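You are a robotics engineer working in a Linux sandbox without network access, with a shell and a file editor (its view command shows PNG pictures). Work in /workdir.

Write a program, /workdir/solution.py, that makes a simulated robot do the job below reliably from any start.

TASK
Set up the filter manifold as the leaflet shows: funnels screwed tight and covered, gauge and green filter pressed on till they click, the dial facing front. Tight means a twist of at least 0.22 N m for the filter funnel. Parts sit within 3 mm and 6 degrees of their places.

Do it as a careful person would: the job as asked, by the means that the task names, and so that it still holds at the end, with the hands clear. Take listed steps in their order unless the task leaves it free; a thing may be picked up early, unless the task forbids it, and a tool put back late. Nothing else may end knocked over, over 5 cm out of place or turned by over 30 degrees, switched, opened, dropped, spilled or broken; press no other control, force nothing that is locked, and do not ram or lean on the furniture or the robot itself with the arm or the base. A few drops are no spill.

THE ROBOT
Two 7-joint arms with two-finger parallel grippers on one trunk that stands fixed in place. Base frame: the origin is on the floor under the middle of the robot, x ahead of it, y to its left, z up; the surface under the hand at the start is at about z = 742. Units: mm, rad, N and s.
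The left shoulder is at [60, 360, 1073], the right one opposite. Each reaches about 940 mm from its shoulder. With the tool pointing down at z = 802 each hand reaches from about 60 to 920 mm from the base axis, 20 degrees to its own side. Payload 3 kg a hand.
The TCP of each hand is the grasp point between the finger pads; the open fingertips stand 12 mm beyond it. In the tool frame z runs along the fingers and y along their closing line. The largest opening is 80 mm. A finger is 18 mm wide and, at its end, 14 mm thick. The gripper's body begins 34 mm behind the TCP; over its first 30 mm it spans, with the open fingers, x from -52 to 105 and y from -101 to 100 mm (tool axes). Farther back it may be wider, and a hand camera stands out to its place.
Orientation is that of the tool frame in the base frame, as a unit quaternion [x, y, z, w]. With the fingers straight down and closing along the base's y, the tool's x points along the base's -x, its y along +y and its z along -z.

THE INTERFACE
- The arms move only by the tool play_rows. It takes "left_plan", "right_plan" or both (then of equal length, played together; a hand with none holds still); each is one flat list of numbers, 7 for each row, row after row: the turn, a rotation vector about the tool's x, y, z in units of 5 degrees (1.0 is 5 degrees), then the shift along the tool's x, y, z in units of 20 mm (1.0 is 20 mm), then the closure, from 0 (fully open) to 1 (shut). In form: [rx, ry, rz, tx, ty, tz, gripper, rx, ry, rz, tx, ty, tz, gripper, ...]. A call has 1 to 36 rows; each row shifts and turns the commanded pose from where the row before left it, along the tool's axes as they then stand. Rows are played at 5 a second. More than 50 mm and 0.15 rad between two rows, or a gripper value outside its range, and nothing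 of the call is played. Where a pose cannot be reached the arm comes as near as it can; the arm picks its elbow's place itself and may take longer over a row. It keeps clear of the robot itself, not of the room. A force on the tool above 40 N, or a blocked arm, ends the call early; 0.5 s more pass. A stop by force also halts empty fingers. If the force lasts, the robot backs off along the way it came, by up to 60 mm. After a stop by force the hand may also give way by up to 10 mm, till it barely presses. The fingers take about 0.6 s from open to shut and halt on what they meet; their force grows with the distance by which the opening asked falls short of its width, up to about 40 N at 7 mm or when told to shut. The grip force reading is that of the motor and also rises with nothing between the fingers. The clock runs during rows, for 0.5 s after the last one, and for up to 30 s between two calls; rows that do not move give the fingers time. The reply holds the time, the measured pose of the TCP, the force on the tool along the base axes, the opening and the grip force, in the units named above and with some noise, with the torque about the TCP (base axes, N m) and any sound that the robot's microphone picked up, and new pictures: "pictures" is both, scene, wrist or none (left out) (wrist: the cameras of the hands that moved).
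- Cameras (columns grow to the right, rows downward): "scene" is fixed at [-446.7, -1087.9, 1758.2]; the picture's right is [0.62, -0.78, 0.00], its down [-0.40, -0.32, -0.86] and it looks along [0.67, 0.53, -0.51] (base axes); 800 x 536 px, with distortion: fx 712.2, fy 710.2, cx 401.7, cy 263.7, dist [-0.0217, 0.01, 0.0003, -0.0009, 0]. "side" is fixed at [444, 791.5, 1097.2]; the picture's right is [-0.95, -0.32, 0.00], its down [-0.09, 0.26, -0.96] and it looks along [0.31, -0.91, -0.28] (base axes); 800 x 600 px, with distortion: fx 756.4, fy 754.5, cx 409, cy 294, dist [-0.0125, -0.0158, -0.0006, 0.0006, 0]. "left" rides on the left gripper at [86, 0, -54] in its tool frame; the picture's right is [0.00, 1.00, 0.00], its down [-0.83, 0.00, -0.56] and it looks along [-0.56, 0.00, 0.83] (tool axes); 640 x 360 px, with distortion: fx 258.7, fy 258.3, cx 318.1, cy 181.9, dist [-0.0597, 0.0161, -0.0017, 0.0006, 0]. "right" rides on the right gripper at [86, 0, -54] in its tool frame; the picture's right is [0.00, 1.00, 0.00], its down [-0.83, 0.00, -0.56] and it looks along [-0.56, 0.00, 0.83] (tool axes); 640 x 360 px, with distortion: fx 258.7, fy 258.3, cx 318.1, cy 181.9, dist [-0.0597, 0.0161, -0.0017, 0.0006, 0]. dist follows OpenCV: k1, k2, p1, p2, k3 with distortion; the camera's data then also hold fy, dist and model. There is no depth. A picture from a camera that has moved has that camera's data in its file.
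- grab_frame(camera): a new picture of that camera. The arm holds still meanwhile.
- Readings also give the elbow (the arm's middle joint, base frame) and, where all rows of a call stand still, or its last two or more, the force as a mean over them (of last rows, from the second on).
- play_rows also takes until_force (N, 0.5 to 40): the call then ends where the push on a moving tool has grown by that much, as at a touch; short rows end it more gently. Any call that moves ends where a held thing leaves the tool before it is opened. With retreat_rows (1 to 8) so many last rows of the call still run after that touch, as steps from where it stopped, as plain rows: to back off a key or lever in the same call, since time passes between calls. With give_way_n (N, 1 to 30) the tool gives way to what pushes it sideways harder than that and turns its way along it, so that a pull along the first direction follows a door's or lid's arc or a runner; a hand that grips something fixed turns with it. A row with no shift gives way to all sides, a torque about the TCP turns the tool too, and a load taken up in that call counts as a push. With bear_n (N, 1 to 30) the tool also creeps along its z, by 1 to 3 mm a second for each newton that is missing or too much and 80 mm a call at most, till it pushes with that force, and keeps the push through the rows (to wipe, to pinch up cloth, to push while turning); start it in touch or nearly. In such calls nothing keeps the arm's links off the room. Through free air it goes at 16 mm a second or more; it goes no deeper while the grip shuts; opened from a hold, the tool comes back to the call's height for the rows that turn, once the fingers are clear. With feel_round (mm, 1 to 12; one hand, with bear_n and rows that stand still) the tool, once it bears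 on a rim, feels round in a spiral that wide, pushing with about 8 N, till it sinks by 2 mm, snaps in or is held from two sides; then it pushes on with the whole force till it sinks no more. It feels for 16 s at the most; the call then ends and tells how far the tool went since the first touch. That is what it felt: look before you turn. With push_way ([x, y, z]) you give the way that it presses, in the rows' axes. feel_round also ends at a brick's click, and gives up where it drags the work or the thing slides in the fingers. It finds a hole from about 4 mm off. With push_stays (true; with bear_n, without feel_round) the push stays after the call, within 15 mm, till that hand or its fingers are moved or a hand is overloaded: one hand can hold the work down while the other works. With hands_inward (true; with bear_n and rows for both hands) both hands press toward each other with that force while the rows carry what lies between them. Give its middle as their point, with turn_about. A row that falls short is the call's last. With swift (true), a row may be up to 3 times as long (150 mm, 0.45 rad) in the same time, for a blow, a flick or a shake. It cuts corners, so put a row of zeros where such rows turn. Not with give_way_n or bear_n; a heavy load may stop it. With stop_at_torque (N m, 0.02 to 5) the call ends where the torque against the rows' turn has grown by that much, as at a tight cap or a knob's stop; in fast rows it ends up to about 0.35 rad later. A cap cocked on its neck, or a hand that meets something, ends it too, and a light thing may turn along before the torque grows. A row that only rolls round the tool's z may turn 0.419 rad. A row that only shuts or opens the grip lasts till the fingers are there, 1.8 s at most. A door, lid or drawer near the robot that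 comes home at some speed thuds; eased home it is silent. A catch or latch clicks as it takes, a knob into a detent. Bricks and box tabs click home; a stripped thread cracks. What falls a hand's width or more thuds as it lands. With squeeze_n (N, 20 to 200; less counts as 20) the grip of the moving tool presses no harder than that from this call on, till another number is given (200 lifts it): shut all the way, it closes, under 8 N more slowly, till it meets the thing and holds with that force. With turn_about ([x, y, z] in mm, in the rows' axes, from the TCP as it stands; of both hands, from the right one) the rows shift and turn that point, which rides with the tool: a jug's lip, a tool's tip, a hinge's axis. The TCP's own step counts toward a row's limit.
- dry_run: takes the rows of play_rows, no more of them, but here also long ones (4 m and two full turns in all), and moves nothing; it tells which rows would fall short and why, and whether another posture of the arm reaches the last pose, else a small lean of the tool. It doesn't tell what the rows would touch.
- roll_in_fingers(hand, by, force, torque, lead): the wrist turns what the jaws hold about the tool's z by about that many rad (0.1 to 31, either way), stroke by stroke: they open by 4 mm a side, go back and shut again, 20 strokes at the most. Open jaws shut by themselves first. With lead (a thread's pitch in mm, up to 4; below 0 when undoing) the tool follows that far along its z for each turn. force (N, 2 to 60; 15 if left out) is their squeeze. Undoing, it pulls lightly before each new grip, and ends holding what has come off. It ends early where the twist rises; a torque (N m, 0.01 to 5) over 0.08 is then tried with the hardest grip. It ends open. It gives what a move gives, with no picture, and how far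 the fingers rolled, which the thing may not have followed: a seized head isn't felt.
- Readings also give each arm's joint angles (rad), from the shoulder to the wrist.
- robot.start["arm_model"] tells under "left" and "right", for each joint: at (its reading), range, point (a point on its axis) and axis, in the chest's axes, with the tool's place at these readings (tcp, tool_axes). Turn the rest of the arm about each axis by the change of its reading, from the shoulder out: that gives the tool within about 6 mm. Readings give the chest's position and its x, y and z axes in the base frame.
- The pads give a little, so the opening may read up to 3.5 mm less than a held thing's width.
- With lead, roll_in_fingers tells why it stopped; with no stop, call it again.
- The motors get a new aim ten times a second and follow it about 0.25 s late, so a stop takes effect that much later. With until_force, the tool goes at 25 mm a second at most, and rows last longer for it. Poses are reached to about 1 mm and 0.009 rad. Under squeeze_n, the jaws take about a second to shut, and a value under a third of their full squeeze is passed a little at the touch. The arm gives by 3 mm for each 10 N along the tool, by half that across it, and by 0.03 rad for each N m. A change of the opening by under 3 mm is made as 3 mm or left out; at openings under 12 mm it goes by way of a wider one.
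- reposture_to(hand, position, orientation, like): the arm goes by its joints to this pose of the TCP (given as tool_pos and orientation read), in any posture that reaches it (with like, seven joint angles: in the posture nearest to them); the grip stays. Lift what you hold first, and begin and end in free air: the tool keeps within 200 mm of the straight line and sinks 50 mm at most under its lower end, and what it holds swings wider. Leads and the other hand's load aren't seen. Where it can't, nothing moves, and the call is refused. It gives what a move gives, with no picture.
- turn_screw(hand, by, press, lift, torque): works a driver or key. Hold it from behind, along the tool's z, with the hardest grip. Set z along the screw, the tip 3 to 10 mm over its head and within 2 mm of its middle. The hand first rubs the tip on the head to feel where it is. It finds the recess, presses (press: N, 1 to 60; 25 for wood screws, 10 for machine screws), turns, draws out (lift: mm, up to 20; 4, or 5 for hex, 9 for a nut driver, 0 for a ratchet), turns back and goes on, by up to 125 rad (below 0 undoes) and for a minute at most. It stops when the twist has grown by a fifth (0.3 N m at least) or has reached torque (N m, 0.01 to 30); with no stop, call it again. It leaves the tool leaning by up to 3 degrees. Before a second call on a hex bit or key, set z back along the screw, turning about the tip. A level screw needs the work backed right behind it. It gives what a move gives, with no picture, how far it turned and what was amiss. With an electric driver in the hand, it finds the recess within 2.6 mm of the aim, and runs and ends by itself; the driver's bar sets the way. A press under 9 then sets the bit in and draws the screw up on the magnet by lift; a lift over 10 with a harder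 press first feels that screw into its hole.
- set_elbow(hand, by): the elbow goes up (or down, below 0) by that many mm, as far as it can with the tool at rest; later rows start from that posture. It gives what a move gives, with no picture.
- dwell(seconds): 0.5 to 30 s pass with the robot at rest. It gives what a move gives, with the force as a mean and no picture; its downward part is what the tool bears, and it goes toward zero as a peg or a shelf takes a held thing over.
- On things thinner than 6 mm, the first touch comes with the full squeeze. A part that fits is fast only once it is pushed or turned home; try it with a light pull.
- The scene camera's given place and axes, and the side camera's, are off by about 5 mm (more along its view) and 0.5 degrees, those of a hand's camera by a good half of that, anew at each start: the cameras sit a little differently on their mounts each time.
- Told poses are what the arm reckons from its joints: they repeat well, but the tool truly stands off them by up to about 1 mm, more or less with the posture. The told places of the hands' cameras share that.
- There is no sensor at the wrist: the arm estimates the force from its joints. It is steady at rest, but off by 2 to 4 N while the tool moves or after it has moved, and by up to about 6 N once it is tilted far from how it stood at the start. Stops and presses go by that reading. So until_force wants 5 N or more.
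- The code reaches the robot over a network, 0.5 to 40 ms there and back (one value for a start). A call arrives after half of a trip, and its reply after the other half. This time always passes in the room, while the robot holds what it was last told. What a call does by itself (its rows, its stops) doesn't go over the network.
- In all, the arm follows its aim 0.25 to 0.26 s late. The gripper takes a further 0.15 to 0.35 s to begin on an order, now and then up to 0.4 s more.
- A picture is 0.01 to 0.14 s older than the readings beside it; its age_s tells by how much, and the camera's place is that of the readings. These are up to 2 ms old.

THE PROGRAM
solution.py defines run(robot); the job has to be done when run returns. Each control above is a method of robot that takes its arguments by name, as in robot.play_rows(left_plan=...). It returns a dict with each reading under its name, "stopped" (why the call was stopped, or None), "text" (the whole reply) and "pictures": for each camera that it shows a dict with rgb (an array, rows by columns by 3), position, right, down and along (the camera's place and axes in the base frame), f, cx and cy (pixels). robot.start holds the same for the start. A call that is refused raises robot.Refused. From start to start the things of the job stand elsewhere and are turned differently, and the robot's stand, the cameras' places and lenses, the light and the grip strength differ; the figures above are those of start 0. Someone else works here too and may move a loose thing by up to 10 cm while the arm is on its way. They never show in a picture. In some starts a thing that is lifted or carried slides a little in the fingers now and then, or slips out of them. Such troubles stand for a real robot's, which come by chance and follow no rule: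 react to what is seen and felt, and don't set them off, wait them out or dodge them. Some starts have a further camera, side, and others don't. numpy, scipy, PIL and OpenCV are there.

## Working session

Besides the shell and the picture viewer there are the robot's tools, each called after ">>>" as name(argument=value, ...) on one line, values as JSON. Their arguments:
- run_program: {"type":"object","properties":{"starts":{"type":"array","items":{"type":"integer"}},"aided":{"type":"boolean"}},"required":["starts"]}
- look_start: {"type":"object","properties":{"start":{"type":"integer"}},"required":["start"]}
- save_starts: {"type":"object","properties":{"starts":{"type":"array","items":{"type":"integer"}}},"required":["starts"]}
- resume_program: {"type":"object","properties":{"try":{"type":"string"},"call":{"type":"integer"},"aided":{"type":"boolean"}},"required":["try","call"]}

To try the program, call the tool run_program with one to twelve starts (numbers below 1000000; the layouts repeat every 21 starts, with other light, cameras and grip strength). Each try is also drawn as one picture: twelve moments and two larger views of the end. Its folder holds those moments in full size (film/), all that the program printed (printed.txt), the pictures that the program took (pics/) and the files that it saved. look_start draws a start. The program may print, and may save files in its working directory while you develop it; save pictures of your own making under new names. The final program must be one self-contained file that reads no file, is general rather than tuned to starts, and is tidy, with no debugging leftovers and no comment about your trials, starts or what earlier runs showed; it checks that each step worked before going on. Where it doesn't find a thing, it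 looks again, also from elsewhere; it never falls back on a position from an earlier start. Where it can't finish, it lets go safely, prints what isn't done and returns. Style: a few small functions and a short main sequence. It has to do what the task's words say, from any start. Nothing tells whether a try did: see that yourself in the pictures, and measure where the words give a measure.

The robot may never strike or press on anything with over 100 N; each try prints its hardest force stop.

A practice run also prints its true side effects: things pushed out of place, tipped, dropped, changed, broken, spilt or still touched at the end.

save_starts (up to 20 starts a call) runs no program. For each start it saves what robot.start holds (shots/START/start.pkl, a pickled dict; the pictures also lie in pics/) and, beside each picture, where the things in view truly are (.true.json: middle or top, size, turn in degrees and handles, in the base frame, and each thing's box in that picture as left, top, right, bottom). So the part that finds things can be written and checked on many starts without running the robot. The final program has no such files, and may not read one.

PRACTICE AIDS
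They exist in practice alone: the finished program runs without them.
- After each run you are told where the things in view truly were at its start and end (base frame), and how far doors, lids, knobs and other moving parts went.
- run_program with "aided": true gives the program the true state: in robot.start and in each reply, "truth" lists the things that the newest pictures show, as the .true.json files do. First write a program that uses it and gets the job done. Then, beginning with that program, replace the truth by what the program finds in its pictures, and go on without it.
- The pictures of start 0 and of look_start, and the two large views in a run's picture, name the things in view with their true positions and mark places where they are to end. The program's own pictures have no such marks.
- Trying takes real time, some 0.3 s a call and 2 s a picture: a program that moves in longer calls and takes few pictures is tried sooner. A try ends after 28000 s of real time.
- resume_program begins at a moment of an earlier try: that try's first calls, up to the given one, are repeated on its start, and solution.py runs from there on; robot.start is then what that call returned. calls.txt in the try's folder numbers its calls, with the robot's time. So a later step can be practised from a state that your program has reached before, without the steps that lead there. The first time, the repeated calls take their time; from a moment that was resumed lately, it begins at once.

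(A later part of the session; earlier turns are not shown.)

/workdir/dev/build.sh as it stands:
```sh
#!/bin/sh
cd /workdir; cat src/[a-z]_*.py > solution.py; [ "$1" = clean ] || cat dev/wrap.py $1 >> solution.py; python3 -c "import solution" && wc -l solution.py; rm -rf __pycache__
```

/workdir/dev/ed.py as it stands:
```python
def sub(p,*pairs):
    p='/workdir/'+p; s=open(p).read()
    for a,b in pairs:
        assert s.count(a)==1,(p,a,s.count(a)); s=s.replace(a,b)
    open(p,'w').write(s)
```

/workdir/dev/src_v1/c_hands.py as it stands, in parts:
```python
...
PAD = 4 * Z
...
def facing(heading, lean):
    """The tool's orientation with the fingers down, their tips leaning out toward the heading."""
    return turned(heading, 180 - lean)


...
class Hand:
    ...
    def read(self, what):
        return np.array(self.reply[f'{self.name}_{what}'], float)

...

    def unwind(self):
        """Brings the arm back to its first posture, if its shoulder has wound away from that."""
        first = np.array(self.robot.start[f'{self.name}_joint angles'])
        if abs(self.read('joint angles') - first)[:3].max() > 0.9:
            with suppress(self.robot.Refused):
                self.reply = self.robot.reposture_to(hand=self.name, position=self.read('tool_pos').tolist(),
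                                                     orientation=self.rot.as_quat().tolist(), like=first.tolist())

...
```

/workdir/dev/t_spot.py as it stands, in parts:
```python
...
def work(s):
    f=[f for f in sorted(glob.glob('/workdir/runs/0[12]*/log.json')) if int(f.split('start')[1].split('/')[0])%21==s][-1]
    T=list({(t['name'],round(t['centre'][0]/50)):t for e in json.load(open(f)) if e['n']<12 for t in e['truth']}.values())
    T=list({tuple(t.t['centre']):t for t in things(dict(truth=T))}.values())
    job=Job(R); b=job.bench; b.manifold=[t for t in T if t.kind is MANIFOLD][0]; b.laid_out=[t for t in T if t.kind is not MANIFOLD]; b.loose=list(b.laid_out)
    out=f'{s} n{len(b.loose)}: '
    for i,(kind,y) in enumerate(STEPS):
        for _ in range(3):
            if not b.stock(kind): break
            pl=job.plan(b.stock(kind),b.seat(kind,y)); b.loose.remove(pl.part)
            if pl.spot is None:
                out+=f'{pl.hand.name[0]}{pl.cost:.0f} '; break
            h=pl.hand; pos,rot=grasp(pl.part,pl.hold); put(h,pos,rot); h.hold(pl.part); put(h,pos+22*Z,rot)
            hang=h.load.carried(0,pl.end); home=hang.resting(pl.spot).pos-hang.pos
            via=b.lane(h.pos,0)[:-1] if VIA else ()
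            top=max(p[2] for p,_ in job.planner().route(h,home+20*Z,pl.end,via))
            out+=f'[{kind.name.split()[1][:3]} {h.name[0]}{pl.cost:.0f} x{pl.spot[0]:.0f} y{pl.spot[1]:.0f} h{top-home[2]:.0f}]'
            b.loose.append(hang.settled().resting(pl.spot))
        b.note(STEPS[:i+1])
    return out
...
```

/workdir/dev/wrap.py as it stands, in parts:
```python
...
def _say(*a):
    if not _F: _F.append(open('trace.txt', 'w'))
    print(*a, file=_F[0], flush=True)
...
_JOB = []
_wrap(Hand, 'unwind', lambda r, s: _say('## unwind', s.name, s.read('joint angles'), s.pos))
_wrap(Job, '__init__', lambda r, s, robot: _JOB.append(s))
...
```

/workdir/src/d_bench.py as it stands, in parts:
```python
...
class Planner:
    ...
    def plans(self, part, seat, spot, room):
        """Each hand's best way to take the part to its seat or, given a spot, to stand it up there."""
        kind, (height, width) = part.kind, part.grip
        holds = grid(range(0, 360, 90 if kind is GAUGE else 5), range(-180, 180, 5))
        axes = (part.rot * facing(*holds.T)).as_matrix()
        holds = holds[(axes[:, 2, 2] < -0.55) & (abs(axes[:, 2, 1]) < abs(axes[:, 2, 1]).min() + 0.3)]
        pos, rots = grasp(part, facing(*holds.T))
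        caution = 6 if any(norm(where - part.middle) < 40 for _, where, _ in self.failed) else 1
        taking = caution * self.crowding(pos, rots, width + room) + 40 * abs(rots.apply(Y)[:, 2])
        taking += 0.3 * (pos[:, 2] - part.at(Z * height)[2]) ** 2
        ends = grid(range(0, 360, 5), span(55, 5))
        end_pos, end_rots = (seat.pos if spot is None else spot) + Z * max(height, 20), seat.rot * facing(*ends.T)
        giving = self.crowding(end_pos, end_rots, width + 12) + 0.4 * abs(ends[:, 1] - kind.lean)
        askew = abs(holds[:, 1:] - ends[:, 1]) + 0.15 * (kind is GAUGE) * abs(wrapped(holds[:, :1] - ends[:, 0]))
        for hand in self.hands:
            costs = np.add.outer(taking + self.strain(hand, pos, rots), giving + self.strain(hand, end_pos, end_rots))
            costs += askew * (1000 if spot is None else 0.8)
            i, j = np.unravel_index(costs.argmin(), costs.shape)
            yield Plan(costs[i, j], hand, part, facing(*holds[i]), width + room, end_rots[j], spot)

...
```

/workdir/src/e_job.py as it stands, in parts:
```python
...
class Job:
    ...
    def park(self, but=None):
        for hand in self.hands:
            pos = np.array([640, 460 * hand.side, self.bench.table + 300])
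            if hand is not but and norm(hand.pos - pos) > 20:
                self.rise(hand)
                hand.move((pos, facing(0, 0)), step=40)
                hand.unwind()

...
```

>>> resume_program(try="028_start300", call=464, aided=true)

```text
start 300: the program ran to its end; ended at 1079 s after 2 calls; force stops 0; side effects: none; picture: runs/029_start300/film.png
truly, at the start (base frame, mm): membrane support middle [612.0, 303.0, 754.0], turned -86.0 degrees; funnel cover middle [652.0, -439.0, 754.0], turned -87.0 degrees; membrane support middle [711.0, 310.0, 754.0], turned -86.0 degrees; funnel cover middle [752.0, -434.0, 754.0], turned -87.0 degrees; membrane support middle [811.0, 318.0, 754.0], turned -86.0 degrees; funnel cover middle [852.0, -430.0, 754.0], turned -87.0 degrees; filter funnel middle [647.0, -329.0, 780.0], turned -87.0 degrees; filter funnel middle [747.0, -324.0, 780.0], turned -87.0 degrees; filter funnel middle [847.0, -320.0, 780.0], turned -87.0 degrees; vacuum gauge middle [655.0, 201.0, 773.0], turned -86.0 degrees; pump guard filter middle [784.0, 211.0, 764.0], turned -86.0 degrees; green plug middle [577.0, 439.0, 743.0], turned 2.0 degrees; white plug middle [612.0, 440.0, 743.0], turned 2.0 degrees; red plug middle [645.0, 441.0, 743.0], turned 2.0 degrees; yellow plug middle [676.0, 442.0, 743.0], turned 2.0 degrees; blue plug middle [711.0, 444.0, 743.0], turned 2.0 degrees
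truly, at the end (base frame, mm): membrane support middle [803.0, 15.0, 823.0], turned -126.0 degrees; funnel cover middle [652.0, -439.0, 754.0], turned -87.0 degrees; membrane support middle [803.0, -149.0, 823.0], turned -137.0 degrees; funnel cover middle [752.0, -434.0, 754.0], turned -87.0 degrees; membrane support middle [803.0, -67.0, 823.0], turned -111.0 degrees; funnel cover middle [852.0, -429.0, 754.0], turned -87.0 degrees; filter funnel middle [803.0, -149.0, 856.0], turned 101.0 degrees; filter funnel middle [804.0, 15.0, 856.0], turned -26.0 degrees; filter funnel middle [803.0, -67.0, 856.0], turned -30.0 degrees; vacuum gauge middle [804.0, 85.0, 826.0], turned -91.0 degrees; pump guard filter middle [802.0, -219.0, 816.0], turned -56.0 degrees; filter manifold middle [803.0, -67.0, 781.0], turned -90.0 degrees; red plug middle [645.0, 441.0, 743.0], turned 2.0 degrees; white plug middle [612.0, 440.0, 743.0], turned 2.0 degrees; funnel tray middle [749.0, -379.0, 743.0], turned -87.0 degrees; yellow plug middle [676.0, 442.0, 743.0], turned 2.0 degrees
start ['right hand out of reach, approached as far as the arm can: row 6 (row 6: joint 5, 6 at its end (1 is at the shoulder); short by 7.0 mm and 0.105 rad)', "right joints allow a turn about the tool's z of: [1.92, -3.665]"] [788.4, -182.8, 957.8] [0.937, 0.002, 0.349, -0.003] [0.543, 0.923, -0.503, 1.019, -2.84, -0.578, 0.168] [-1.1, 2.1, 0.9]
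twist 121.61671429594065 z [ 0.65  0.01 -0.76]
up ['right hand out of reach, approached as far as the arm can: row 1 (row 1: joint 5, 6 at its end (1 is at the shoulder); short by 18.0 mm and 0.0 rad)', "right joints allow a turn about the tool's z of: [1.92, -3.665]"] [787.9, -182.8, 960.5] [0.935, 0.001, 0.353, -0.002] [0.55, 0.911, -0.508, 1.038, -2.841, -0.565, 0.168] [-1.1, 2.0, 0.6]
park ['right hand out of reach, approached as far as the arm can: row 1 (row 1: joint 5, 6 at its end (1 is at the shoulder); short by 11.0 mm and 0.105 rad)', "right joints allow a turn about the tool's z of: [1.92, -3.665]"] [787.2, -182.9, 961.0] [0.935, -0.002, 0.354, -0.001] [0.559, 0.911, -0.517, 1.042, -2.841, -0.565, 0.178] [-1.4, 2.2, 1.1]
```

```bash
cd /workdir && python3 - <<'E'
exec(open('dev/ed.py').read())
sub('src/c_hands.py',('''    def unwind(self):
        """Brings the arm back to its first posture, if its shoulder has wound away from that."""
''','''    def unwind(self, pos, rot):
        """Brings the arm to this pose in its first posture, if its shoulder or wrist has wound away from that."""
'''),("first)[:3].max() > 0.9","first)[[0, 1, 2, 4]].max() > 0.9"),
("position=self.read('tool_pos').tolist(),","position=(pos - rot.apply(PAD)).tolist(),"),("orientation=self.rot.as_quat()","orientation=rot.as_quat()"))
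sub('src/e_job.py',("hand.unwind()","hand.unwind(pos, facing(0, 0))"))
sub('src/d_bench.py',("+ 0.4 * abs(ends[:, 1] - kind.lean)\n","+ 0.4 * abs(ends[:, 1] - kind.lean)\n        giving += (spot is None) * np.maximum(-ends[:, 1], 0)\n"))
sub('dev/wrap.py',("lambda r, s: _say('## unwind'","lambda r, s, *a: _say('## unwind'"))
E
cat src/[a-z]_*.py > solution.py && cat >> solution.py <<'E'

def run(robot):
    job = Job(robot); h = job.hands[1]; h.reply = dict(robot.start)
    robot.start['right_joint angles'] = [0.169, -0.091, 0.093, 2.271, 0.01, 0.962, 0.255]
    job.park(); r = h.reply
    print([x[:260] for x in r['text'].split('\n') if not x.startswith(('left_', 'right_', 'chest', 'clock', 'truth'))], r['right_tool_pos'], r['right_joint angles'])
E
sed -i 's/via=b.lane(h.pos,0)\[:-1\] if VIA else ()/via=b.lane(h.pos)/' dev/t_spot.py; timeout 400 python3 dev/t_spot.py | sed -n '1p;3p;16p'
```

```text
0 n11: l9 [fil l8 x698 y-91 h38]r2 [sup l16 x698 y-91 h38]r10 [sup l10 x698 y-91 h38]r4 [sup l13 x698 y-91 h38]r5 r0 r2 r3 r8 r4 r3 
2 n11: r6 [fil l10 x695 y-117 h38]r2 r8 [sup l13 x695 y-117 h38]r6 [sup l14 x695 y-117 h38]r4 r0 r2 r3 r4 r3 r4 
15 n11: l6 [fil l9 x707 y-49 h38]r2 l18 [sup l14 x707 y-49 h38]r8 [sup l12 x707 y-49 h38]r6 r2 r2 r3 r18 r8 r8 
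```

>>> resume_program(try="028_start300", call=464, aided=true)

```text
start 300: the program ran to its end; ended at 1084 s after 3 calls; force stops 0; side effects: none; picture: runs/030_start300/film.png
truly, at the start (base frame, mm): membrane support middle [612.0, 303.0, 754.0], turned -86.0 degrees; funnel cover middle [652.0, -439.0, 754.0], turned -87.0 degrees; membrane support middle [711.0, 310.0, 754.0], turned -86.0 degrees; funnel cover middle [752.0, -434.0, 754.0], turned -87.0 degrees; membrane support middle [811.0, 318.0, 754.0], turned -86.0 degrees; funnel cover middle [852.0, -430.0, 754.0], turned -87.0 degrees; filter funnel middle [647.0, -329.0, 780.0], turned -87.0 degrees; filter funnel middle [747.0, -324.0, 780.0], turned -87.0 degrees; filter funnel middle [847.0, -320.0, 780.0], turned -87.0 degrees; vacuum gauge middle [655.0, 201.0, 773.0], turned -86.0 degrees; pump guard filter middle [784.0, 211.0, 764.0], turned -86.0 degrees; green plug middle [577.0, 439.0, 743.0], turned 2.0 degrees; white plug middle [612.0, 440.0, 743.0], turned 2.0 degrees; red plug middle [645.0, 441.0, 743.0], turned 2.0 degrees; yellow plug middle [676.0, 442.0, 743.0], turned 2.0 degrees; blue plug middle [711.0, 444.0, 743.0], turned 2.0 degrees
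truly, at the end (base frame, mm): funnel cover middle [652.0, -439.0, 754.0], turned -87.0 degrees; funnel cover middle [752.0, -434.0, 754.0], turned -87.0 degrees; funnel cover middle [852.0, -429.0, 754.0], turned -87.0 degrees; filter funnel middle [803.0, -149.0, 856.0], turned 101.0 degrees; filter funnel middle [804.0, 15.0, 856.0], turned -26.0 degrees; filter funnel middle [803.0, -67.0, 856.0], turned -30.0 degrees; vacuum gauge middle [804.0, 85.0, 826.0], turned -91.0 degrees; pump guard filter middle [802.0, -219.0, 816.0], turned -56.0 degrees; red plug middle [645.0, 441.0, 743.0], turned 2.0 degrees; white plug middle [612.0, 440.0, 743.0], turned 2.0 degrees; yellow plug middle [676.0, 442.0, 743.0], turned 2.0 degrees; green plug middle [577.0, 439.0, 743.0], turned 2.0 degrees; bench fermenter middle [747.0, 608.0, 818.0], turned -88.0 degrees; blue plug middle [711.0, 444.0, 743.0], turned 2.0 degrees; funnel tray middle [749.0, -379.0, 743.0], turned -87.0 degrees; teal t-shirt middle [751.0, -680.0, 786.0], its own corners (two of the hem, then the upper outer ends) [[907.0, -630.0, 783.0], [910.0, -721.0, 785.0], [810.0, -778.0, 785.0], [803.0, -578.0, 785.0]], the middle of its top edge [935.0, -674.0, 777.0], 28% lying open
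[] [639.9, -459.4, 1045.9] [-0.162, 0.143, -0.007, 1.953, -0.002, 1.045, -0.168]
```

```bash
cd /workdir && dev/build.sh clean && diff dev/final_v2.py solution.py; awk 'length>120' solution.py; cp solution.py dev/final_v3.py
```

```text
1222 solution.py
637,638c637,638
<     def unwind(self):
<         """Brings the arm back to its first posture, if its shoulder has wound away from that."""
---
>     def unwind(self, pos, rot):
>         """Brings the arm to this pose in its first posture, if its shoulder or wrist has wound away from that."""
640c640
<         if abs(self.read('joint angles') - first)[:3].max() > 0.9:
---
>         if abs(self.read('joint angles') - first)[[0, 1, 2, 4]].max() > 0.9:
642,643c642,643
<                 self.reply = self.robot.reposture_to(hand=self.name, position=self.read('tool_pos').tolist(),
<                                                      orientation=self.rot.as_quat().tolist(), like=first.tolist())
---
>                 self.reply = self.robot.reposture_to(hand=self.name, position=(pos - rot.apply(PAD)).tolist(),
>                                                      orientation=rot.as_quat().tolist(), like=first.tolist())
902a903
>         giving += (spot is None) * np.maximum(-ends[:, 1], 0)
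1044c1045
<                 hand.unwind()
---
>                 hand.unwind(pos, facing(0, 0))
```

>>> run_program(starts=[311,312,313,314,315,316,317,318,319,320,321,322], aided=false)

```text
start 311: the program ran to its end; ended at 870 s after 352 calls; force stops 0; side effects: none; picture: runs/031_start311/film.png
truly, at the start (base frame, mm): membrane support middle [632.0, 292.0, 762.0], turned -89.0 degrees; funnel cover middle [648.0, -453.0, 762.0], turned -90.0 degrees; membrane support middle [732.0, 294.0, 762.0], turned -89.0 degrees; funnel cover middle [748.0, -452.0, 762.0], turned -90.0 degrees; membrane support middle [832.0, 296.0, 762.0], turned -89.0 degrees; funnel cover middle [848.0, -452.0, 762.0], turned -90.0 degrees; filter funnel middle [648.0, -343.0, 788.0], turned -90.0 degrees; filter funnel middle [748.0, -342.0, 788.0], turned -90.0 degrees; filter funnel middle [848.0, -342.0, 788.0], turned -90.0 degrees; vacuum gauge middle [669.0, 188.0, 781.0], turned -89.0 degrees; pump guard filter middle [799.0, 190.0, 772.0], turned -89.0 degrees; funnel tray middle [748.0, -397.0, 751.0], turned -90.0 degrees; membrane tray middle [733.0, 239.0, 754.0], turned -89.0 degrees; filter manifold middle [807.0, -82.0, 789.0], turned -90.0 degrees; green plug middle [589.0, 427.0, 751.0], turned 0.0 degrees; white plug middle [625.0, 427.0, 751.0], turned 0.0 degrees
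truly, at the end (base frame, mm): membrane support middle [806.0, -1.0, 831.0], turned -128.0 degrees; funnel cover middle [807.0, -1.0, 911.0], turned -67.0 degrees; membrane support middle [806.0, -83.0, 831.0], turned -94.0 degrees; funnel cover middle [806.0, -83.0, 911.0], turned -71.0 degrees; membrane support middle [806.0, -164.0, 831.0], turned -94.0 degrees; funnel cover middle [806.0, -164.0, 911.0], turned -80.0 degrees; filter funnel middle [806.0, -1.0, 864.0], turned -27.0 degrees; filter funnel middle [806.0, -83.0, 864.0], turned 3.0 degrees; filter funnel middle [806.0, -165.0, 864.0], turned 20.0 degrees; vacuum gauge middle [806.0, 69.0, 833.0], turned -89.0 degrees; pump guard filter middle [806.0, -235.0, 824.0], turned -54.0 degrees; white plug middle [625.0, 427.0, 751.0], turned 0.0 degrees; red plug middle [658.0, 427.0, 751.0], turned 0.0 degrees; yellow plug middle [688.0, 427.0, 751.0], turned 0.0 degrees; green plug middle [589.0, 427.0, 751.0], turned 0.0 degrees; bench fermenter middle [765.0, 591.0, 826.0], turned -90.0 degrees

start 312: the program ran to its end; ended at 935 s after 359 calls; force stops 0; side effects: none; picture: runs/031_start312/film.png
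truly, at the start (base frame, mm): membrane support middle [637.0, 272.0, 760.0], turned -93.0 degrees; funnel cover middle [635.0, -482.0, 761.0], turned -92.0 degrees; membrane support middle [737.0, 267.0, 760.0], turned -93.0 degrees; funnel cover middle [735.0, -485.0, 761.0], turned -92.0 degrees; membrane support middle [837.0, 262.0, 760.0], turned -93.0 degrees; funnel cover middle [835.0, -488.0, 761.0], turned -92.0 degrees; filter funnel middle [638.0, -372.0, 786.0], turned -92.0 degrees; filter funnel middle [738.0, -375.0, 786.0], turned -92.0 degrees; filter funnel middle [838.0, -378.0, 786.0], turned -92.0 degrees; vacuum gauge middle [666.0, 166.0, 780.0], turned -93.0 degrees; pump guard filter middle [796.0, 159.0, 770.0], turned -93.0 degrees; filter manifold middle [806.0, -117.0, 787.0], turned -92.0 degrees; funnel tray middle [736.0, -430.0, 749.0], turned -92.0 degrees; green plug middle [607.0, 400.0, 750.0], turned -2.0 degrees; membrane tray middle [734.0, 212.0, 753.0], turned -93.0 degrees; white plug middle [642.0, 399.0, 750.0], turned -2.0 degrees
truly, at the end (base frame, mm): membrane support middle [807.0, -37.0, 829.0], turned -75.0 degrees; funnel cover middle [804.0, -119.0, 910.0], turned -78.0 degrees; membrane support middle [804.0, -118.0, 829.0], turned -111.0 degrees; funnel cover middle [800.0, -200.0, 910.0], turned -64.0 degrees; membrane support middle [801.0, -200.0, 829.0], turned -109.0 degrees; funnel cover middle [808.0, -36.0, 910.0], turned -70.0 degrees; filter funnel middle [808.0, -37.0, 862.0], turned -31.0 degrees; filter funnel middle [804.0, -119.0, 862.0], turned 6.0 degrees; filter funnel middle [801.0, -201.0, 862.0], turned 32.0 degrees; vacuum gauge middle [810.0, 33.0, 832.0], turned -92.0 degrees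; pump guard filter middle [798.0, -270.0, 822.0], turned -65.0 degrees; bench fermenter middle [788.0, 557.0, 825.0], turned -92.0 degrees; white plug middle [642.0, 399.0, 750.0], turned -2.0 degrees; green plug middle [607.0, 400.0, 750.0], turned -2.0 degrees; red plug middle [675.0, 397.0, 750.0], turned -2.0 degrees; yellow plug middle [706.0, 396.0, 750.0], turned -2.0 degrees
Looking again: the funnel cover slipped out of the fingers.

start 313: the program ran to its end; ended at 839 s after 319 calls; force stops 0; side effects: none; picture: runs/031_start313/film.png
truly, at the start (base frame, mm): membrane support middle [645.0, 291.0, 758.0], turned -92.0 degrees; funnel cover middle [663.0, -466.0, 759.0], turned -89.0 degrees; membrane support middle [744.0, 289.0, 758.0], turned -92.0 degrees; funnel cover middle [763.0, -464.0, 759.0], turned -89.0 degrees; membrane support middle [844.0, 286.0, 758.0], turned -92.0 degrees; funnel cover middle [863.0, -463.0, 759.0], turned -89.0 degrees; filter funnel middle [661.0, -356.0, 784.0], turned -89.0 degrees; filter funnel middle [761.0, -354.0, 784.0], turned -89.0 degrees; filter funnel middle [861.0, -353.0, 784.0], turned -89.0 degrees; vacuum gauge middle [677.0, 186.0, 778.0], turned -92.0 degrees; pump guard filter middle [807.0, 182.0, 768.0], turned -92.0 degrees; green plug middle [596.0, 414.0, 747.0], turned 1.0 degrees; white plug middle [631.0, 414.0, 747.0], turned 1.0 degrees; red plug middle [664.0, 414.0, 747.0], turned 1.0 degrees; yellow plug middle [695.0, 415.0, 747.0], turned 1.0 degrees; membrane tray middle [743.0, 234.0, 751.0], turned -92.0 degrees
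truly, at the end (base frame, mm): membrane support middle [816.0, -16.0, 827.0], turned -149.0 degrees; funnel cover middle [817.0, -15.0, 908.0], turned -74.0 degrees; membrane support middle [813.0, -97.0, 827.0], turned -103.0 degrees; funnel cover middle [814.0, -97.0, 908.0], turned -76.0 degrees; membrane support middle [810.0, -178.0, 827.0], turned -114.0 degrees; funnel cover middle [811.0, -178.0, 908.0], turned -76.0 degrees; filter funnel middle [816.0, -15.0, 860.0], turned -30.0 degrees; filter funnel middle [813.0, -97.0, 860.0], turned -4.0 degrees; filter funnel middle [810.0, -179.0, 860.0], turned 6.0 degrees; vacuum gauge middle [818.0, 55.0, 830.0], turned -92.0 degrees; pump guard filter middle [808.0, -249.0, 820.0], turned -58.0 degrees; white plug middle [631.0, 414.0, 747.0], turned 1.0 degrees; red plug middle [664.0, 414.0, 747.0], turned 1.0 degrees; bench fermenter middle [770.0, 579.0, 823.0], turned -89.0 degrees; green plug middle [596.0, 414.0, 747.0], turned 1.0 degrees; yellow plug middle [695.0, 415.0, 747.0], turned 1.0 degrees

start 314: the program ran to its end; ended at 936 s after 358 calls; force stops 0; side effects: none; picture: runs/031_start314/film.png
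truly, at the start (base frame, mm): membrane support middle [667.0, 272.0, 753.0], turned -91.0 degrees; funnel cover middle [655.0, -468.0, 753.0], turned -91.0 degrees; membrane support middle [767.0, 270.0, 753.0], turned -91.0 degrees; funnel cover middle [755.0, -470.0, 753.0], turned -91.0 degrees; membrane support middle [867.0, 269.0, 753.0], turned -91.0 degrees; funnel cover middle [855.0, -471.0, 753.0], turned -91.0 degrees; filter funnel middle [657.0, -358.0, 779.0], turned -91.0 degrees; filter funnel middle [757.0, -360.0, 779.0], turned -91.0 degrees; filter funnel middle [857.0, -361.0, 779.0], turned -91.0 degrees; vacuum gauge middle [701.0, 166.0, 772.0], turned -91.0 degrees; pump guard filter middle [831.0, 164.0, 763.0], turned -91.0 degrees; green plug middle [614.0, 413.0, 742.0], turned -1.0 degrees; white plug middle [649.0, 412.0, 742.0], turned -1.0 degrees; red plug middle [682.0, 412.0, 742.0], turned -1.0 degrees; yellow plug middle [713.0, 411.0, 742.0], turned -1.0 degrees; blue plug middle [748.0, 410.0, 742.0], turned -1.0 degrees
truly, at the end (base frame, mm): membrane support middle [822.0, -20.0, 822.0], turned -98.0 degrees; funnel cover middle [822.0, -19.0, 902.0], turned -67.0 degrees; membrane support middle [818.0, -101.0, 822.0], turned -108.0 degrees; funnel cover middle [820.0, -101.0, 902.0], turned -73.0 degrees; membrane support middle [816.0, -183.0, 822.0], turned -113.0 degrees; funnel cover middle [816.0, -183.0, 902.0], turned -77.0 degrees; filter funnel middle [822.0, -20.0, 855.0], turned -32.0 degrees; filter funnel middle [819.0, -102.0, 855.0], turned -4.0 degrees; filter funnel middle [816.0, -183.0, 855.0], turned 7.0 degrees; vacuum gauge middle [824.0, 50.0, 824.0], turned -92.0 degrees; pump guard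 filter middle [814.0, -253.0, 815.0], turned -48.0 degrees; white plug middle [649.0, 412.0, 742.0], turned -1.0 degrees; green plug middle [614.0, 413.0, 742.0], turned -1.0 degrees; red plug middle [682.0, 412.0, 742.0], turned -1.0 degrees; yellow plug middle [713.0, 411.0, 742.0], turned -1.0 degrees; bench fermenter middle [792.0, 573.0, 817.0], turned -91.0 degrees
Looking again: the filter funnel is not where it was.

start 315: the program ran to its end; ended at 872 s after 340 calls; force stops 0; side effects: none; picture: runs/031_start315/film.png
truly, at the start (base frame, mm): membrane support middle [655.0, 263.0, 758.0], turned -91.0 degrees; funnel cover middle [622.0, -488.0, 759.0], turned -95.0 degrees; membrane support middle [755.0, 261.0, 758.0], turned -91.0 degrees; funnel cover middle [722.0, -496.0, 759.0], turned -95.0 degrees; membrane support middle [855.0, 259.0, 758.0], turned -91.0 degrees; funnel cover middle [821.0, -505.0, 759.0], turned -95.0 degrees; filter funnel middle [631.0, -378.0, 784.0], turned -95.0 degrees; filter funnel middle [731.0, -387.0, 784.0], turned -95.0 degrees; filter funnel middle [831.0, -395.0, 784.0], turned -95.0 degrees; vacuum gauge middle [688.0, 158.0, 778.0], turned -91.0 degrees; pump guard filter middle [818.0, 155.0, 768.0], turned -91.0 degrees; green plug middle [633.0, 393.0, 748.0], turned -3.0 degrees; white plug middle [668.0, 391.0, 748.0], turned -3.0 degrees; funnel tray middle [726.0, -442.0, 747.0], turned -95.0 degrees; red plug middle [701.0, 389.0, 748.0], turned -3.0 degrees; yellow plug middle [731.0, 387.0, 748.0], turned -3.0 degrees
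truly, at the end (base frame, mm): membrane support middle [826.0, -46.0, 827.0], turned -106.0 degrees; funnel cover middle [826.0, -46.0, 908.0], turned -78.0 degrees; membrane support middle [820.0, -128.0, 827.0], turned -110.0 degrees; funnel cover middle [815.0, -209.0, 908.0], turned -84.0 degrees; membrane support middle [814.0, -209.0, 827.0], turned -126.0 degrees; funnel cover middle [819.0, -127.0, 908.0], turned -84.0 degrees; filter funnel middle [825.0, -46.0, 860.0], turned -37.0 degrees; filter funnel middle [820.0, -128.0, 860.0], turned -6.0 degrees; filter funnel middle [814.0, -209.0, 860.0], turned -14.0 degrees; vacuum gauge middle [830.0, 24.0, 830.0], turned -94.0 degrees; pump guard filter middle [810.0, -279.0, 820.0], turned -64.0 degrees; green plug middle [633.0, 393.0, 748.0], turned -3.0 degrees; white plug middle [668.0, 391.0, 748.0], turned -3.0 degrees; red plug middle [701.0, 389.0, 748.0], turned -3.0 degrees; bench fermenter middle [817.0, 546.0, 823.0], turned -93.0 degrees; funnel tray middle [726.0, -441.0, 747.0], turned -95.0 degrees

start 316: the program ran to its end; ended at 996 s after 484 calls; force stops 0; side effects: none; picture: runs/031_start316/film.png
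truly, at the start (base frame, mm): membrane support middle [649.0, 232.0, 761.0], turned -93.0 degrees; funnel cover middle [611.0, -513.0, 761.0], turned -94.0 degrees; membrane support middle [749.0, 227.0, 761.0], turned -93.0 degrees; funnel cover middle [710.0, -520.0, 761.0], turned -94.0 degrees; membrane support middle [849.0, 221.0, 761.0], turned -93.0 degrees; funnel cover middle [810.0, -527.0, 761.0], turned -94.0 degrees; filter funnel middle [618.0, -403.0, 787.0], turned -94.0 degrees; filter funnel middle [718.0, -410.0, 787.0], turned -94.0 degrees; filter funnel middle [818.0, -417.0, 787.0], turned -94.0 degrees; vacuum gauge middle [678.0, 125.0, 780.0], turned -93.0 degrees; pump guard filter middle [808.0, 118.0, 771.0], turned -93.0 degrees; membrane tray middle [746.0, 172.0, 753.0], turned -93.0 degrees; white plug middle [651.0, 366.0, 750.0], turned -4.0 degrees; red plug middle [684.0, 364.0, 750.0], turned -4.0 degrees; green plug middle [616.0, 369.0, 750.0], turned -4.0 degrees; yellow plug middle [715.0, 362.0, 750.0], turned -4.0 degrees
truly, at the end (base frame, mm): membrane support middle [798.0, -147.0, 830.0], turned -108.0 degrees; funnel cover middle [611.0, -513.0, 761.0], turned -94.0 degrees; membrane support middle [805.0, -66.0, 830.0], turned -86.0 degrees; funnel cover middle [710.0, -520.0, 761.0], turned -94.0 degrees; membrane support middle [791.0, -228.0, 830.0], turned -125.0 degrees; funnel cover middle [810.0, -527.0, 761.0], turned -94.0 degrees; filter funnel middle [620.0, -402.0, 787.0], turned -97.0 degrees; filter funnel middle [805.0, -65.0, 863.0], turned -25.0 degrees; filter funnel middle [818.0, -417.0, 787.0], turned -94.0 degrees; vacuum gauge middle [811.0, 4.0, 833.0], turned -95.0 degrees; pump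 guard filter middle [786.0, -299.0, 823.0], turned -58.0 degrees; bench fermenter middle [803.0, 519.0, 825.0], turned -94.0 degrees; green plug middle [616.0, 369.0, 750.0], turned -4.0 degrees; white plug middle [651.0, 366.0, 750.0], turned -4.0 degrees; funnel tray middle [714.0, -465.0, 750.0], turned -94.0 degrees; red plug middle [684.0, 364.0, 750.0], turned -4.0 degrees
Looking again: the filter funnel slipped out of the fingers.
Looking again: the filter funnel slipped out of the fingers.
Giving up: a funnel does not screw tight.
Not done: the filter funnel at 81.5 mm from the middle of the manifold.
Not done: the filter funnel at 0 mm from the middle of the manifold.
Not done: the filter funnel at -81.5 mm from the middle of the manifold.
Not done: the funnel cover at 81.5 mm from the middle of the manifold.
Not done: the funnel cover at 0 mm from the middle of the manifold.
Not done: the funnel cover at -81.5 mm from the middle of the manifold.

start 317: the program ran to its end; ended at 959 s after 352 calls; force stops 0; side effects: none; picture: runs/031_start317/film.png
truly, at the start (base frame, mm): membrane support middle [653.0, 191.0, 760.0], turned -95.0 degrees; funnel cover middle [613.0, -556.0, 760.0], turned -96.0 degrees; membrane support middle [753.0, 183.0, 760.0], turned -95.0 degrees; funnel cover middle [712.0, -566.0, 760.0], turned -96.0 degrees; membrane support middle [852.0, 174.0, 760.0], turned -95.0 degrees; funnel cover middle [812.0, -577.0, 760.0], turned -96.0 degrees; filter funnel middle [625.0, -446.0, 786.0], turned -96.0 degrees; filter funnel middle [724.0, -457.0, 786.0], turned -96.0 degrees; filter funnel middle [823.0, -467.0, 786.0], turned -96.0 degrees; vacuum gauge middle [679.0, 84.0, 779.0],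 turned -95.0 degrees; pump guard filter middle [809.0, 73.0, 770.0], turned -95.0 degrees; membrane tray middle [748.0, 128.0, 752.0], turned -95.0 degrees; white plug middle [685.0, 322.0, 749.0], turned -6.0 degrees; red plug middle [718.0, 318.0, 749.0], turned -6.0 degrees; green plug middle [650.0, 325.0, 749.0], turned -6.0 degrees; yellow plug middle [749.0, 315.0, 749.0], turned -6.0 degrees
truly, at the end (base frame, mm): membrane support middle [820.0, -125.0, 829.0], turned -108.0 degrees; funnel cover middle [821.0, -125.0, 909.0], turned -78.0 degrees; membrane support middle [809.0, -206.0, 829.0], turned -107.0 degrees; funnel cover middle [810.0, -206.0, 909.0], turned -79.0 degrees; membrane support middle [799.0, -287.0, 829.0], turned -113.0 degrees; funnel cover middle [800.0, -287.0, 909.0], turned -83.0 degrees; filter funnel middle [821.0, -125.0, 862.0], turned -43.0 degrees; filter funnel middle [810.0, -206.0, 862.0], turned 3.0 degrees; filter funnel middle [799.0, -287.0, 862.0], turned 32.0 degrees; vacuum gauge middle [830.0, -55.0, 831.0], turned -97.0 degrees; pump guard filter middle [790.0, -357.0, 822.0], turned -73.0 degrees; funnel tray middle [718.0, -512.0, 749.0], turned -96.0 degrees; bench fermenter middle [843.0, 469.0, 824.0], turned -96.0 degrees; green plug middle [650.0, 325.0, 749.0], turned -6.0 degrees; white plug middle [685.0, 322.0, 749.0], turned -6.0 degrees; red plug middle [718.0, 318.0, 749.0], turned -6.0 degrees
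Looking again: the filter funnel is not where it was.
Looking again: the funnel cover slipped out of the fingers.

start 318: the program ran to its end; ended at 958 s after 351 calls; force stops 0; side effects: none; picture: runs/031_start318/film.png
truly, at the start (base frame, mm): membrane support middle [631.0, 238.0, 755.0], turned -95.0 degrees; funnel cover middle [627.0, -510.0, 755.0], turned -94.0 degrees; membrane support middle [730.0, 228.0, 755.0], turned -95.0 degrees; funnel cover middle [726.0, -517.0, 755.0], turned -94.0 degrees; membrane support middle [830.0, 219.0, 755.0], turned -95.0 degrees; funnel cover middle [826.0, -524.0, 755.0], turned -94.0 degrees; filter funnel middle [635.0, -400.0, 781.0], turned -94.0 degrees; filter funnel middle [734.0, -407.0, 781.0], turned -94.0 degrees; filter funnel middle [834.0, -415.0, 781.0], turned -94.0 degrees; vacuum gauge middle [656.0, 130.0, 774.0], turned -95.0 degrees; pump guard filter middle [785.0, 118.0, 765.0], turned -95.0 degrees; membrane tray middle [725.0, 174.0, 747.0], turned -95.0 degrees; green plug middle [637.0, 372.0, 744.0], turned -3.0 degrees; white plug middle [673.0, 369.0, 744.0], turned -3.0 degrees; red plug middle [705.0, 367.0, 744.0], turned -3.0 degrees; yellow plug middle [736.0, 366.0, 744.0], turned -3.0 degrees
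truly, at the end (base frame, mm): membrane support middle [827.0, -68.0, 824.0], turned -100.0 degrees; funnel cover middle [814.0, -232.0, 904.0], turned -84.0 degrees; membrane support middle [814.0, -232.0, 824.0], turned -96.0 degrees; funnel cover middle [821.0, -150.0, 904.0], turned -76.0 degrees; membrane support middle [820.0, -150.0, 824.0], turned -111.0 degrees; funnel cover middle [826.0, -68.0, 904.0], turned -74.0 degrees; filter funnel middle [827.0, -68.0, 857.0], turned -34.0 degrees; filter funnel middle [820.0, -150.0, 857.0], turned -2.0 degrees; filter funnel middle [814.0, -232.0, 857.0], turned 40.0 degrees; vacuum gauge middle [832.0, 1.0, 827.0], turned -95.0 degrees; pump guard filter middle [809.0, -302.0, 817.0], turned -75.0 degrees; green plug middle [637.0, 372.0, 744.0], turned -3.0 degrees; white plug middle [673.0, 369.0, 744.0], turned -3.0 degrees; bench fermenter middle [823.0, 524.0, 819.0], turned -93.0 degrees; funnel tray middle [730.0, -462.0, 744.0], turned -94.0 degrees; red plug middle [705.0, 367.0, 744.0], turned -3.0 degrees
Looking again: the filter funnel is not where it was.
Looking again: the filter funnel is not where it was.

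start 319: the program ran to its end; ended at 847 s after 327 calls; force stops 0; side effects: none; picture: runs/031_start319/film.png
truly, at the start (base frame, mm): membrane support middle [608.0, 294.0, 750.0], turned -89.0 degrees; funnel cover middle [631.0, -450.0, 750.0], turned -88.0 degrees; membrane support middle [708.0, 295.0, 750.0], turned -89.0 degrees; funnel cover middle [730.0, -446.0, 750.0], turned -88.0 degrees; membrane support middle [808.0, 297.0, 750.0], turned -89.0 degrees; funnel cover middle [830.0, -442.0, 750.0], turned -88.0 degrees; filter funnel middle [626.0, -340.0, 776.0], turned -88.0 degrees; filter funnel middle [726.0, -336.0, 776.0], turned -88.0 degrees; filter funnel middle [826.0, -333.0, 776.0], turned -88.0 degrees; vacuum gauge middle [645.0, 189.0, 769.0], turned -89.0 degrees; pump guard filter middle [775.0, 191.0, 760.0], turned -89.0 degrees; white plug middle [629.0, 434.0, 739.0], turned 1.0 degrees; green plug middle [594.0, 434.0, 739.0], turned 1.0 degrees; red plug middle [662.0, 435.0, 739.0], turned 1.0 degrees; yellow plug middle [693.0, 435.0, 739.0], turned 1.0 degrees; membrane tray middle [709.0, 240.0, 742.0], turned -89.0 degrees
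truly, at the end (base frame, mm): membrane support middle [817.0, 9.0, 819.0], turned -143.0 degrees; funnel cover middle [818.0, 10.0, 899.0], turned -61.0 degrees; membrane support middle [817.0, -73.0, 819.0], turned -84.0 degrees; funnel cover middle [818.0, -72.0, 899.0], turned -72.0 degrees; membrane support middle [818.0, -155.0, 819.0], turned -109.0 degrees; funnel cover middle [819.0, -154.0, 899.0], turned -72.0 degrees; filter funnel middle [817.0, 9.0, 852.0], turned -24.0 degrees; filter funnel middle [818.0, -73.0, 852.0], turned -3.0 degrees; filter funnel middle [819.0, -155.0, 852.0], turned -10.0 degrees; vacuum gauge middle [817.0, 79.0, 821.0], turned -90.0 degrees; pump guard filter middle [819.0, -225.0, 812.0], turned -70.0 degrees; white plug middle [629.0, 434.0, 739.0], turned 1.0 degrees; red plug middle [662.0, 435.0, 739.0], turned 1.0 degrees; green plug middle [594.0, 434.0, 739.0], turned 1.0 degrees; yellow plug middle [693.0, 435.0, 739.0], turned 1.0 degrees; bench fermenter middle [767.0, 600.0, 814.0], turned -89.0 degrees

start 320: the program ran to its end; ended at 888 s after 348 calls; force stops 0; side effects: none; picture: runs/031_start320/film.png
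truly, at the start (base frame, mm): membrane support middle [663.0, 263.0, 760.0], turned -90.0 degrees; funnel cover middle [643.0, -494.0, 761.0], turned -92.0 degrees; membrane support middle [763.0, 263.0, 760.0], turned -90.0 degrees; funnel cover middle [743.0, -498.0, 761.0], turned -92.0 degrees; membrane support middle [863.0, 262.0, 760.0], turned -90.0 degrees; funnel cover middle [843.0, -501.0, 761.0], turned -92.0 degrees; filter funnel middle [647.0, -384.0, 786.0], turned -92.0 degrees; filter funnel middle [747.0, -388.0, 786.0], turned -92.0 degrees; filter funnel middle [847.0, -391.0, 786.0], turned -92.0 degrees; vacuum gauge middle [698.0, 158.0, 780.0], turned -90.0 degrees; pump guard filter middle [828.0, 157.0, 770.0], turned -90.0 degrees; green plug middle [618.0, 388.0, 750.0], turned -1.0 degrees; white plug middle [653.0, 388.0, 750.0], turned -1.0 degrees; red plug middle [686.0, 387.0, 750.0], turned -1.0 degrees; filter manifold middle [824.0, -126.0, 787.0], turned -91.0 degrees; yellow plug middle [717.0, 387.0, 750.0], turned -1.0 degrees
truly, at the end (base frame, mm): membrane support middle [827.0, -44.0, 829.0], turned -72.0 degrees; funnel cover middle [828.0, -44.0, 910.0], turned -74.0 degrees; membrane support middle [824.0, -125.0, 829.0], turned -92.0 degrees; funnel cover middle [825.0, -126.0, 910.0], turned -79.0 degrees; membrane support middle [821.0, -207.0, 829.0], turned -87.0 degrees; funnel cover middle [821.0, -207.0, 910.0], turned -79.0 degrees; filter funnel middle [827.0, -44.0, 862.0], turned -37.0 degrees; filter funnel middle [824.0, -126.0, 862.0], turned -2.0 degrees; filter funnel middle [822.0, -208.0, 862.0], turned -9.0 degrees; vacuum gauge middle [829.0, 26.0, 832.0], turned -92.0 degrees; pump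 guard filter middle [819.0, -277.0, 822.0], turned -52.0 degrees; bench fermenter middle [797.0, 548.0, 825.0], turned -91.0 degrees; white plug middle [653.0, 388.0, 750.0], turned -1.0 degrees; green plug middle [618.0, 388.0, 750.0], turned -1.0 degrees; red plug middle [686.0, 387.0, 750.0], turned -1.0 degrees; yellow plug middle [717.0, 387.0, 750.0], turned -1.0 degrees

start 321: the program ran to its end; ended at 920 s after 351 calls; force stops 0; side effects: none; picture: runs/031_start321/film.png
truly, at the start (base frame, mm): membrane support middle [612.0, 303.0, 749.0], turned -86.0 degrees; funnel cover middle [652.0, -439.0, 749.0], turned -87.0 degrees; membrane support middle [711.0, 310.0, 749.0], turned -86.0 degrees; funnel cover middle [752.0, -434.0, 749.0], turned -87.0 degrees; membrane support middle [811.0, 318.0, 749.0], turned -86.0 degrees; funnel cover middle [852.0, -430.0, 749.0], turned -87.0 degrees; filter funnel middle [647.0, -329.0, 775.0], turned -87.0 degrees; filter funnel middle [747.0, -324.0, 775.0], turned -87.0 degrees; filter funnel middle [847.0, -320.0, 775.0], turned -87.0 degrees; vacuum gauge middle [655.0, 201.0, 768.0], turned -86.0 degrees; pump guard filter middle [784.0, 211.0, 759.0], turned -86.0 degrees; funnel tray middle [749.0, -379.0, 738.0], turned -87.0 degrees; filter manifold middle [811.0, -63.0, 776.0], turned -88.0 degrees; green plug middle [577.0, 439.0, 738.0], turned 2.0 degrees; white plug middle [612.0, 440.0, 738.0], turned 2.0 degrees; membrane tray middle [716.0, 255.0, 741.0], turned -86.0 degrees
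truly, at the end (base frame, mm): membrane support middle [808.0, 18.0, 818.0], turned -125.0 degrees; funnel cover middle [809.0, 18.0, 898.0], turned -60.0 degrees; membrane support middle [810.0, -145.0, 818.0], turned -95.0 degrees; funnel cover middle [809.0, -62.0, 898.0], turned -71.0 degrees; membrane support middle [809.0, -63.0, 818.0], turned -110.0 degrees; funnel cover middle [811.0, -145.0, 898.0], turned -81.0 degrees; filter funnel middle [808.0, 19.0, 851.0], turned -30.0 degrees; filter funnel middle [809.0, -63.0, 851.0], turned -8.0 degrees; filter funnel middle [811.0, -145.0, 851.0], turned -22.0 degrees; vacuum gauge middle [807.0, 89.0, 821.0], turned -89.0 degrees; pump guard filter middle [812.0, -215.0, 811.0], turned -55.0 degrees; red plug middle [645.0, 441.0, 738.0], turned 2.0 degrees; white plug middle [612.0, 440.0, 738.0], turned 2.0 degrees; yellow plug middle [676.0, 442.0, 738.0], turned 2.0 degrees; green plug middle [577.0, 439.0, 738.0], turned 2.0 degrees; bench fermenter middle [747.0, 608.0, 813.0], turned -88.0 degrees
Looking again: the filter funnel is not where it was.

start 322: the program ran to its end; ended at 863 s after 333 calls; force stops 0; side effects: none; picture: runs/031_start322/film.png
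truly, at the start (base frame, mm): membrane support middle [651.0, 259.0, 756.0], turned -96.0 degrees; funnel cover middle [648.0, -498.0, 756.0], turned -93.0 degrees; membrane support middle [750.0, 248.0, 756.0], turned -96.0 degrees; funnel cover middle [748.0, -502.0, 756.0], turned -93.0 degrees; membrane support middle [849.0, 237.0, 756.0], turned -96.0 degrees; funnel cover middle [848.0, -507.0, 756.0], turned -93.0 degrees; filter funnel middle [653.0, -388.0, 782.0], turned -93.0 degrees; filter funnel middle [753.0, -392.0, 782.0], turned -93.0 degrees; filter funnel middle [853.0, -397.0, 782.0], turned -93.0 degrees; vacuum gauge middle [674.0, 151.0, 775.0], turned -96.0 degrees; pump guard filter middle [803.0, 136.0, 766.0], turned -96.0 degrees; filter manifold middle [825.0, -135.0, 783.0], turned -93.0 degrees; membrane tray middle [744.0, 193.0, 748.0], turned -96.0 degrees; green plug middle [632.0, 384.0, 745.0], turned -3.0 degrees; white plug middle [667.0, 382.0, 745.0], turned -3.0 degrees; red plug middle [700.0, 381.0, 745.0], turned -3.0 degrees
truly, at the end (base frame, mm): membrane support middle [830.0, -55.0, 825.0], turned -95.0 degrees; funnel cover middle [830.0, -55.0, 905.0], turned -75.0 degrees; membrane support middle [825.0, -136.0, 825.0], turned -100.0 degrees; funnel cover middle [825.0, -137.0, 905.0], turned -81.0 degrees; membrane support middle [820.0, -218.0, 825.0], turned -100.0 degrees; funnel cover middle [820.0, -218.0, 905.0], turned -81.0 degrees; filter funnel middle [829.0, -55.0, 858.0], turned -33.0 degrees; filter funnel middle [825.0, -137.0, 858.0], turned -3.0 degrees; filter funnel middle [820.0, -218.0, 858.0], turned 28.0 degrees; vacuum gauge middle [833.0, 15.0, 827.0], turned -93.0 degrees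; pump guard filter middle [816.0, -288.0, 818.0], turned -75.0 degrees; green plug middle [632.0, 384.0, 745.0], turned -3.0 degrees; white plug middle [667.0, 382.0, 745.0], turned -3.0 degrees; bench fermenter middle [815.0, 539.0, 820.0], turned -93.0 degrees; red plug middle [700.0, 381.0, 745.0], turned -3.0 degrees; yellow plug middle [731.0, 379.0, 745.0], turned -3.0 degrees
```

```bash
cd /workdir && ls && ls runs | tail -20 && cat runs/031_start316/printed.txt && wc -l src/*.py
```

```text
dev
pics
runs
shots
solution.py
src
start0
028_start305
028_start306
028_start307
028_start308
028_start309
028_start310
029_start300
030_start300
031_start311
031_start312
031_start313
031_start314
031_start315
031_start316
031_start317
031_start318
031_start319
031_start320
031_start321
031_start322
Looking again: the filter funnel slipped out of the fingers.
Looking again: the filter funnel slipped out of the fingers.
Giving up: a funnel does not screw tight.
Not done: the filter funnel at 81.5 mm from the middle of the manifold.
Not done: the filter funnel at 0 mm from the middle of the manifold.
Not done: the filter funnel at -81.5 mm from the middle of the manifold.
Not done: the funnel cover at 81.5 mm from the middle of the manifold.
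Not done: the funnel cover at 0 mm from the middle of the manifold.
Not done: the funnel cover at -81.5 mm from the middle of the manifold.
  380 src/a_vision.py
  134 src/b_models.py
  155 src/c_hands.py
  287 src/d_bench.py
  266 src/e_job.py
 1222 total
```

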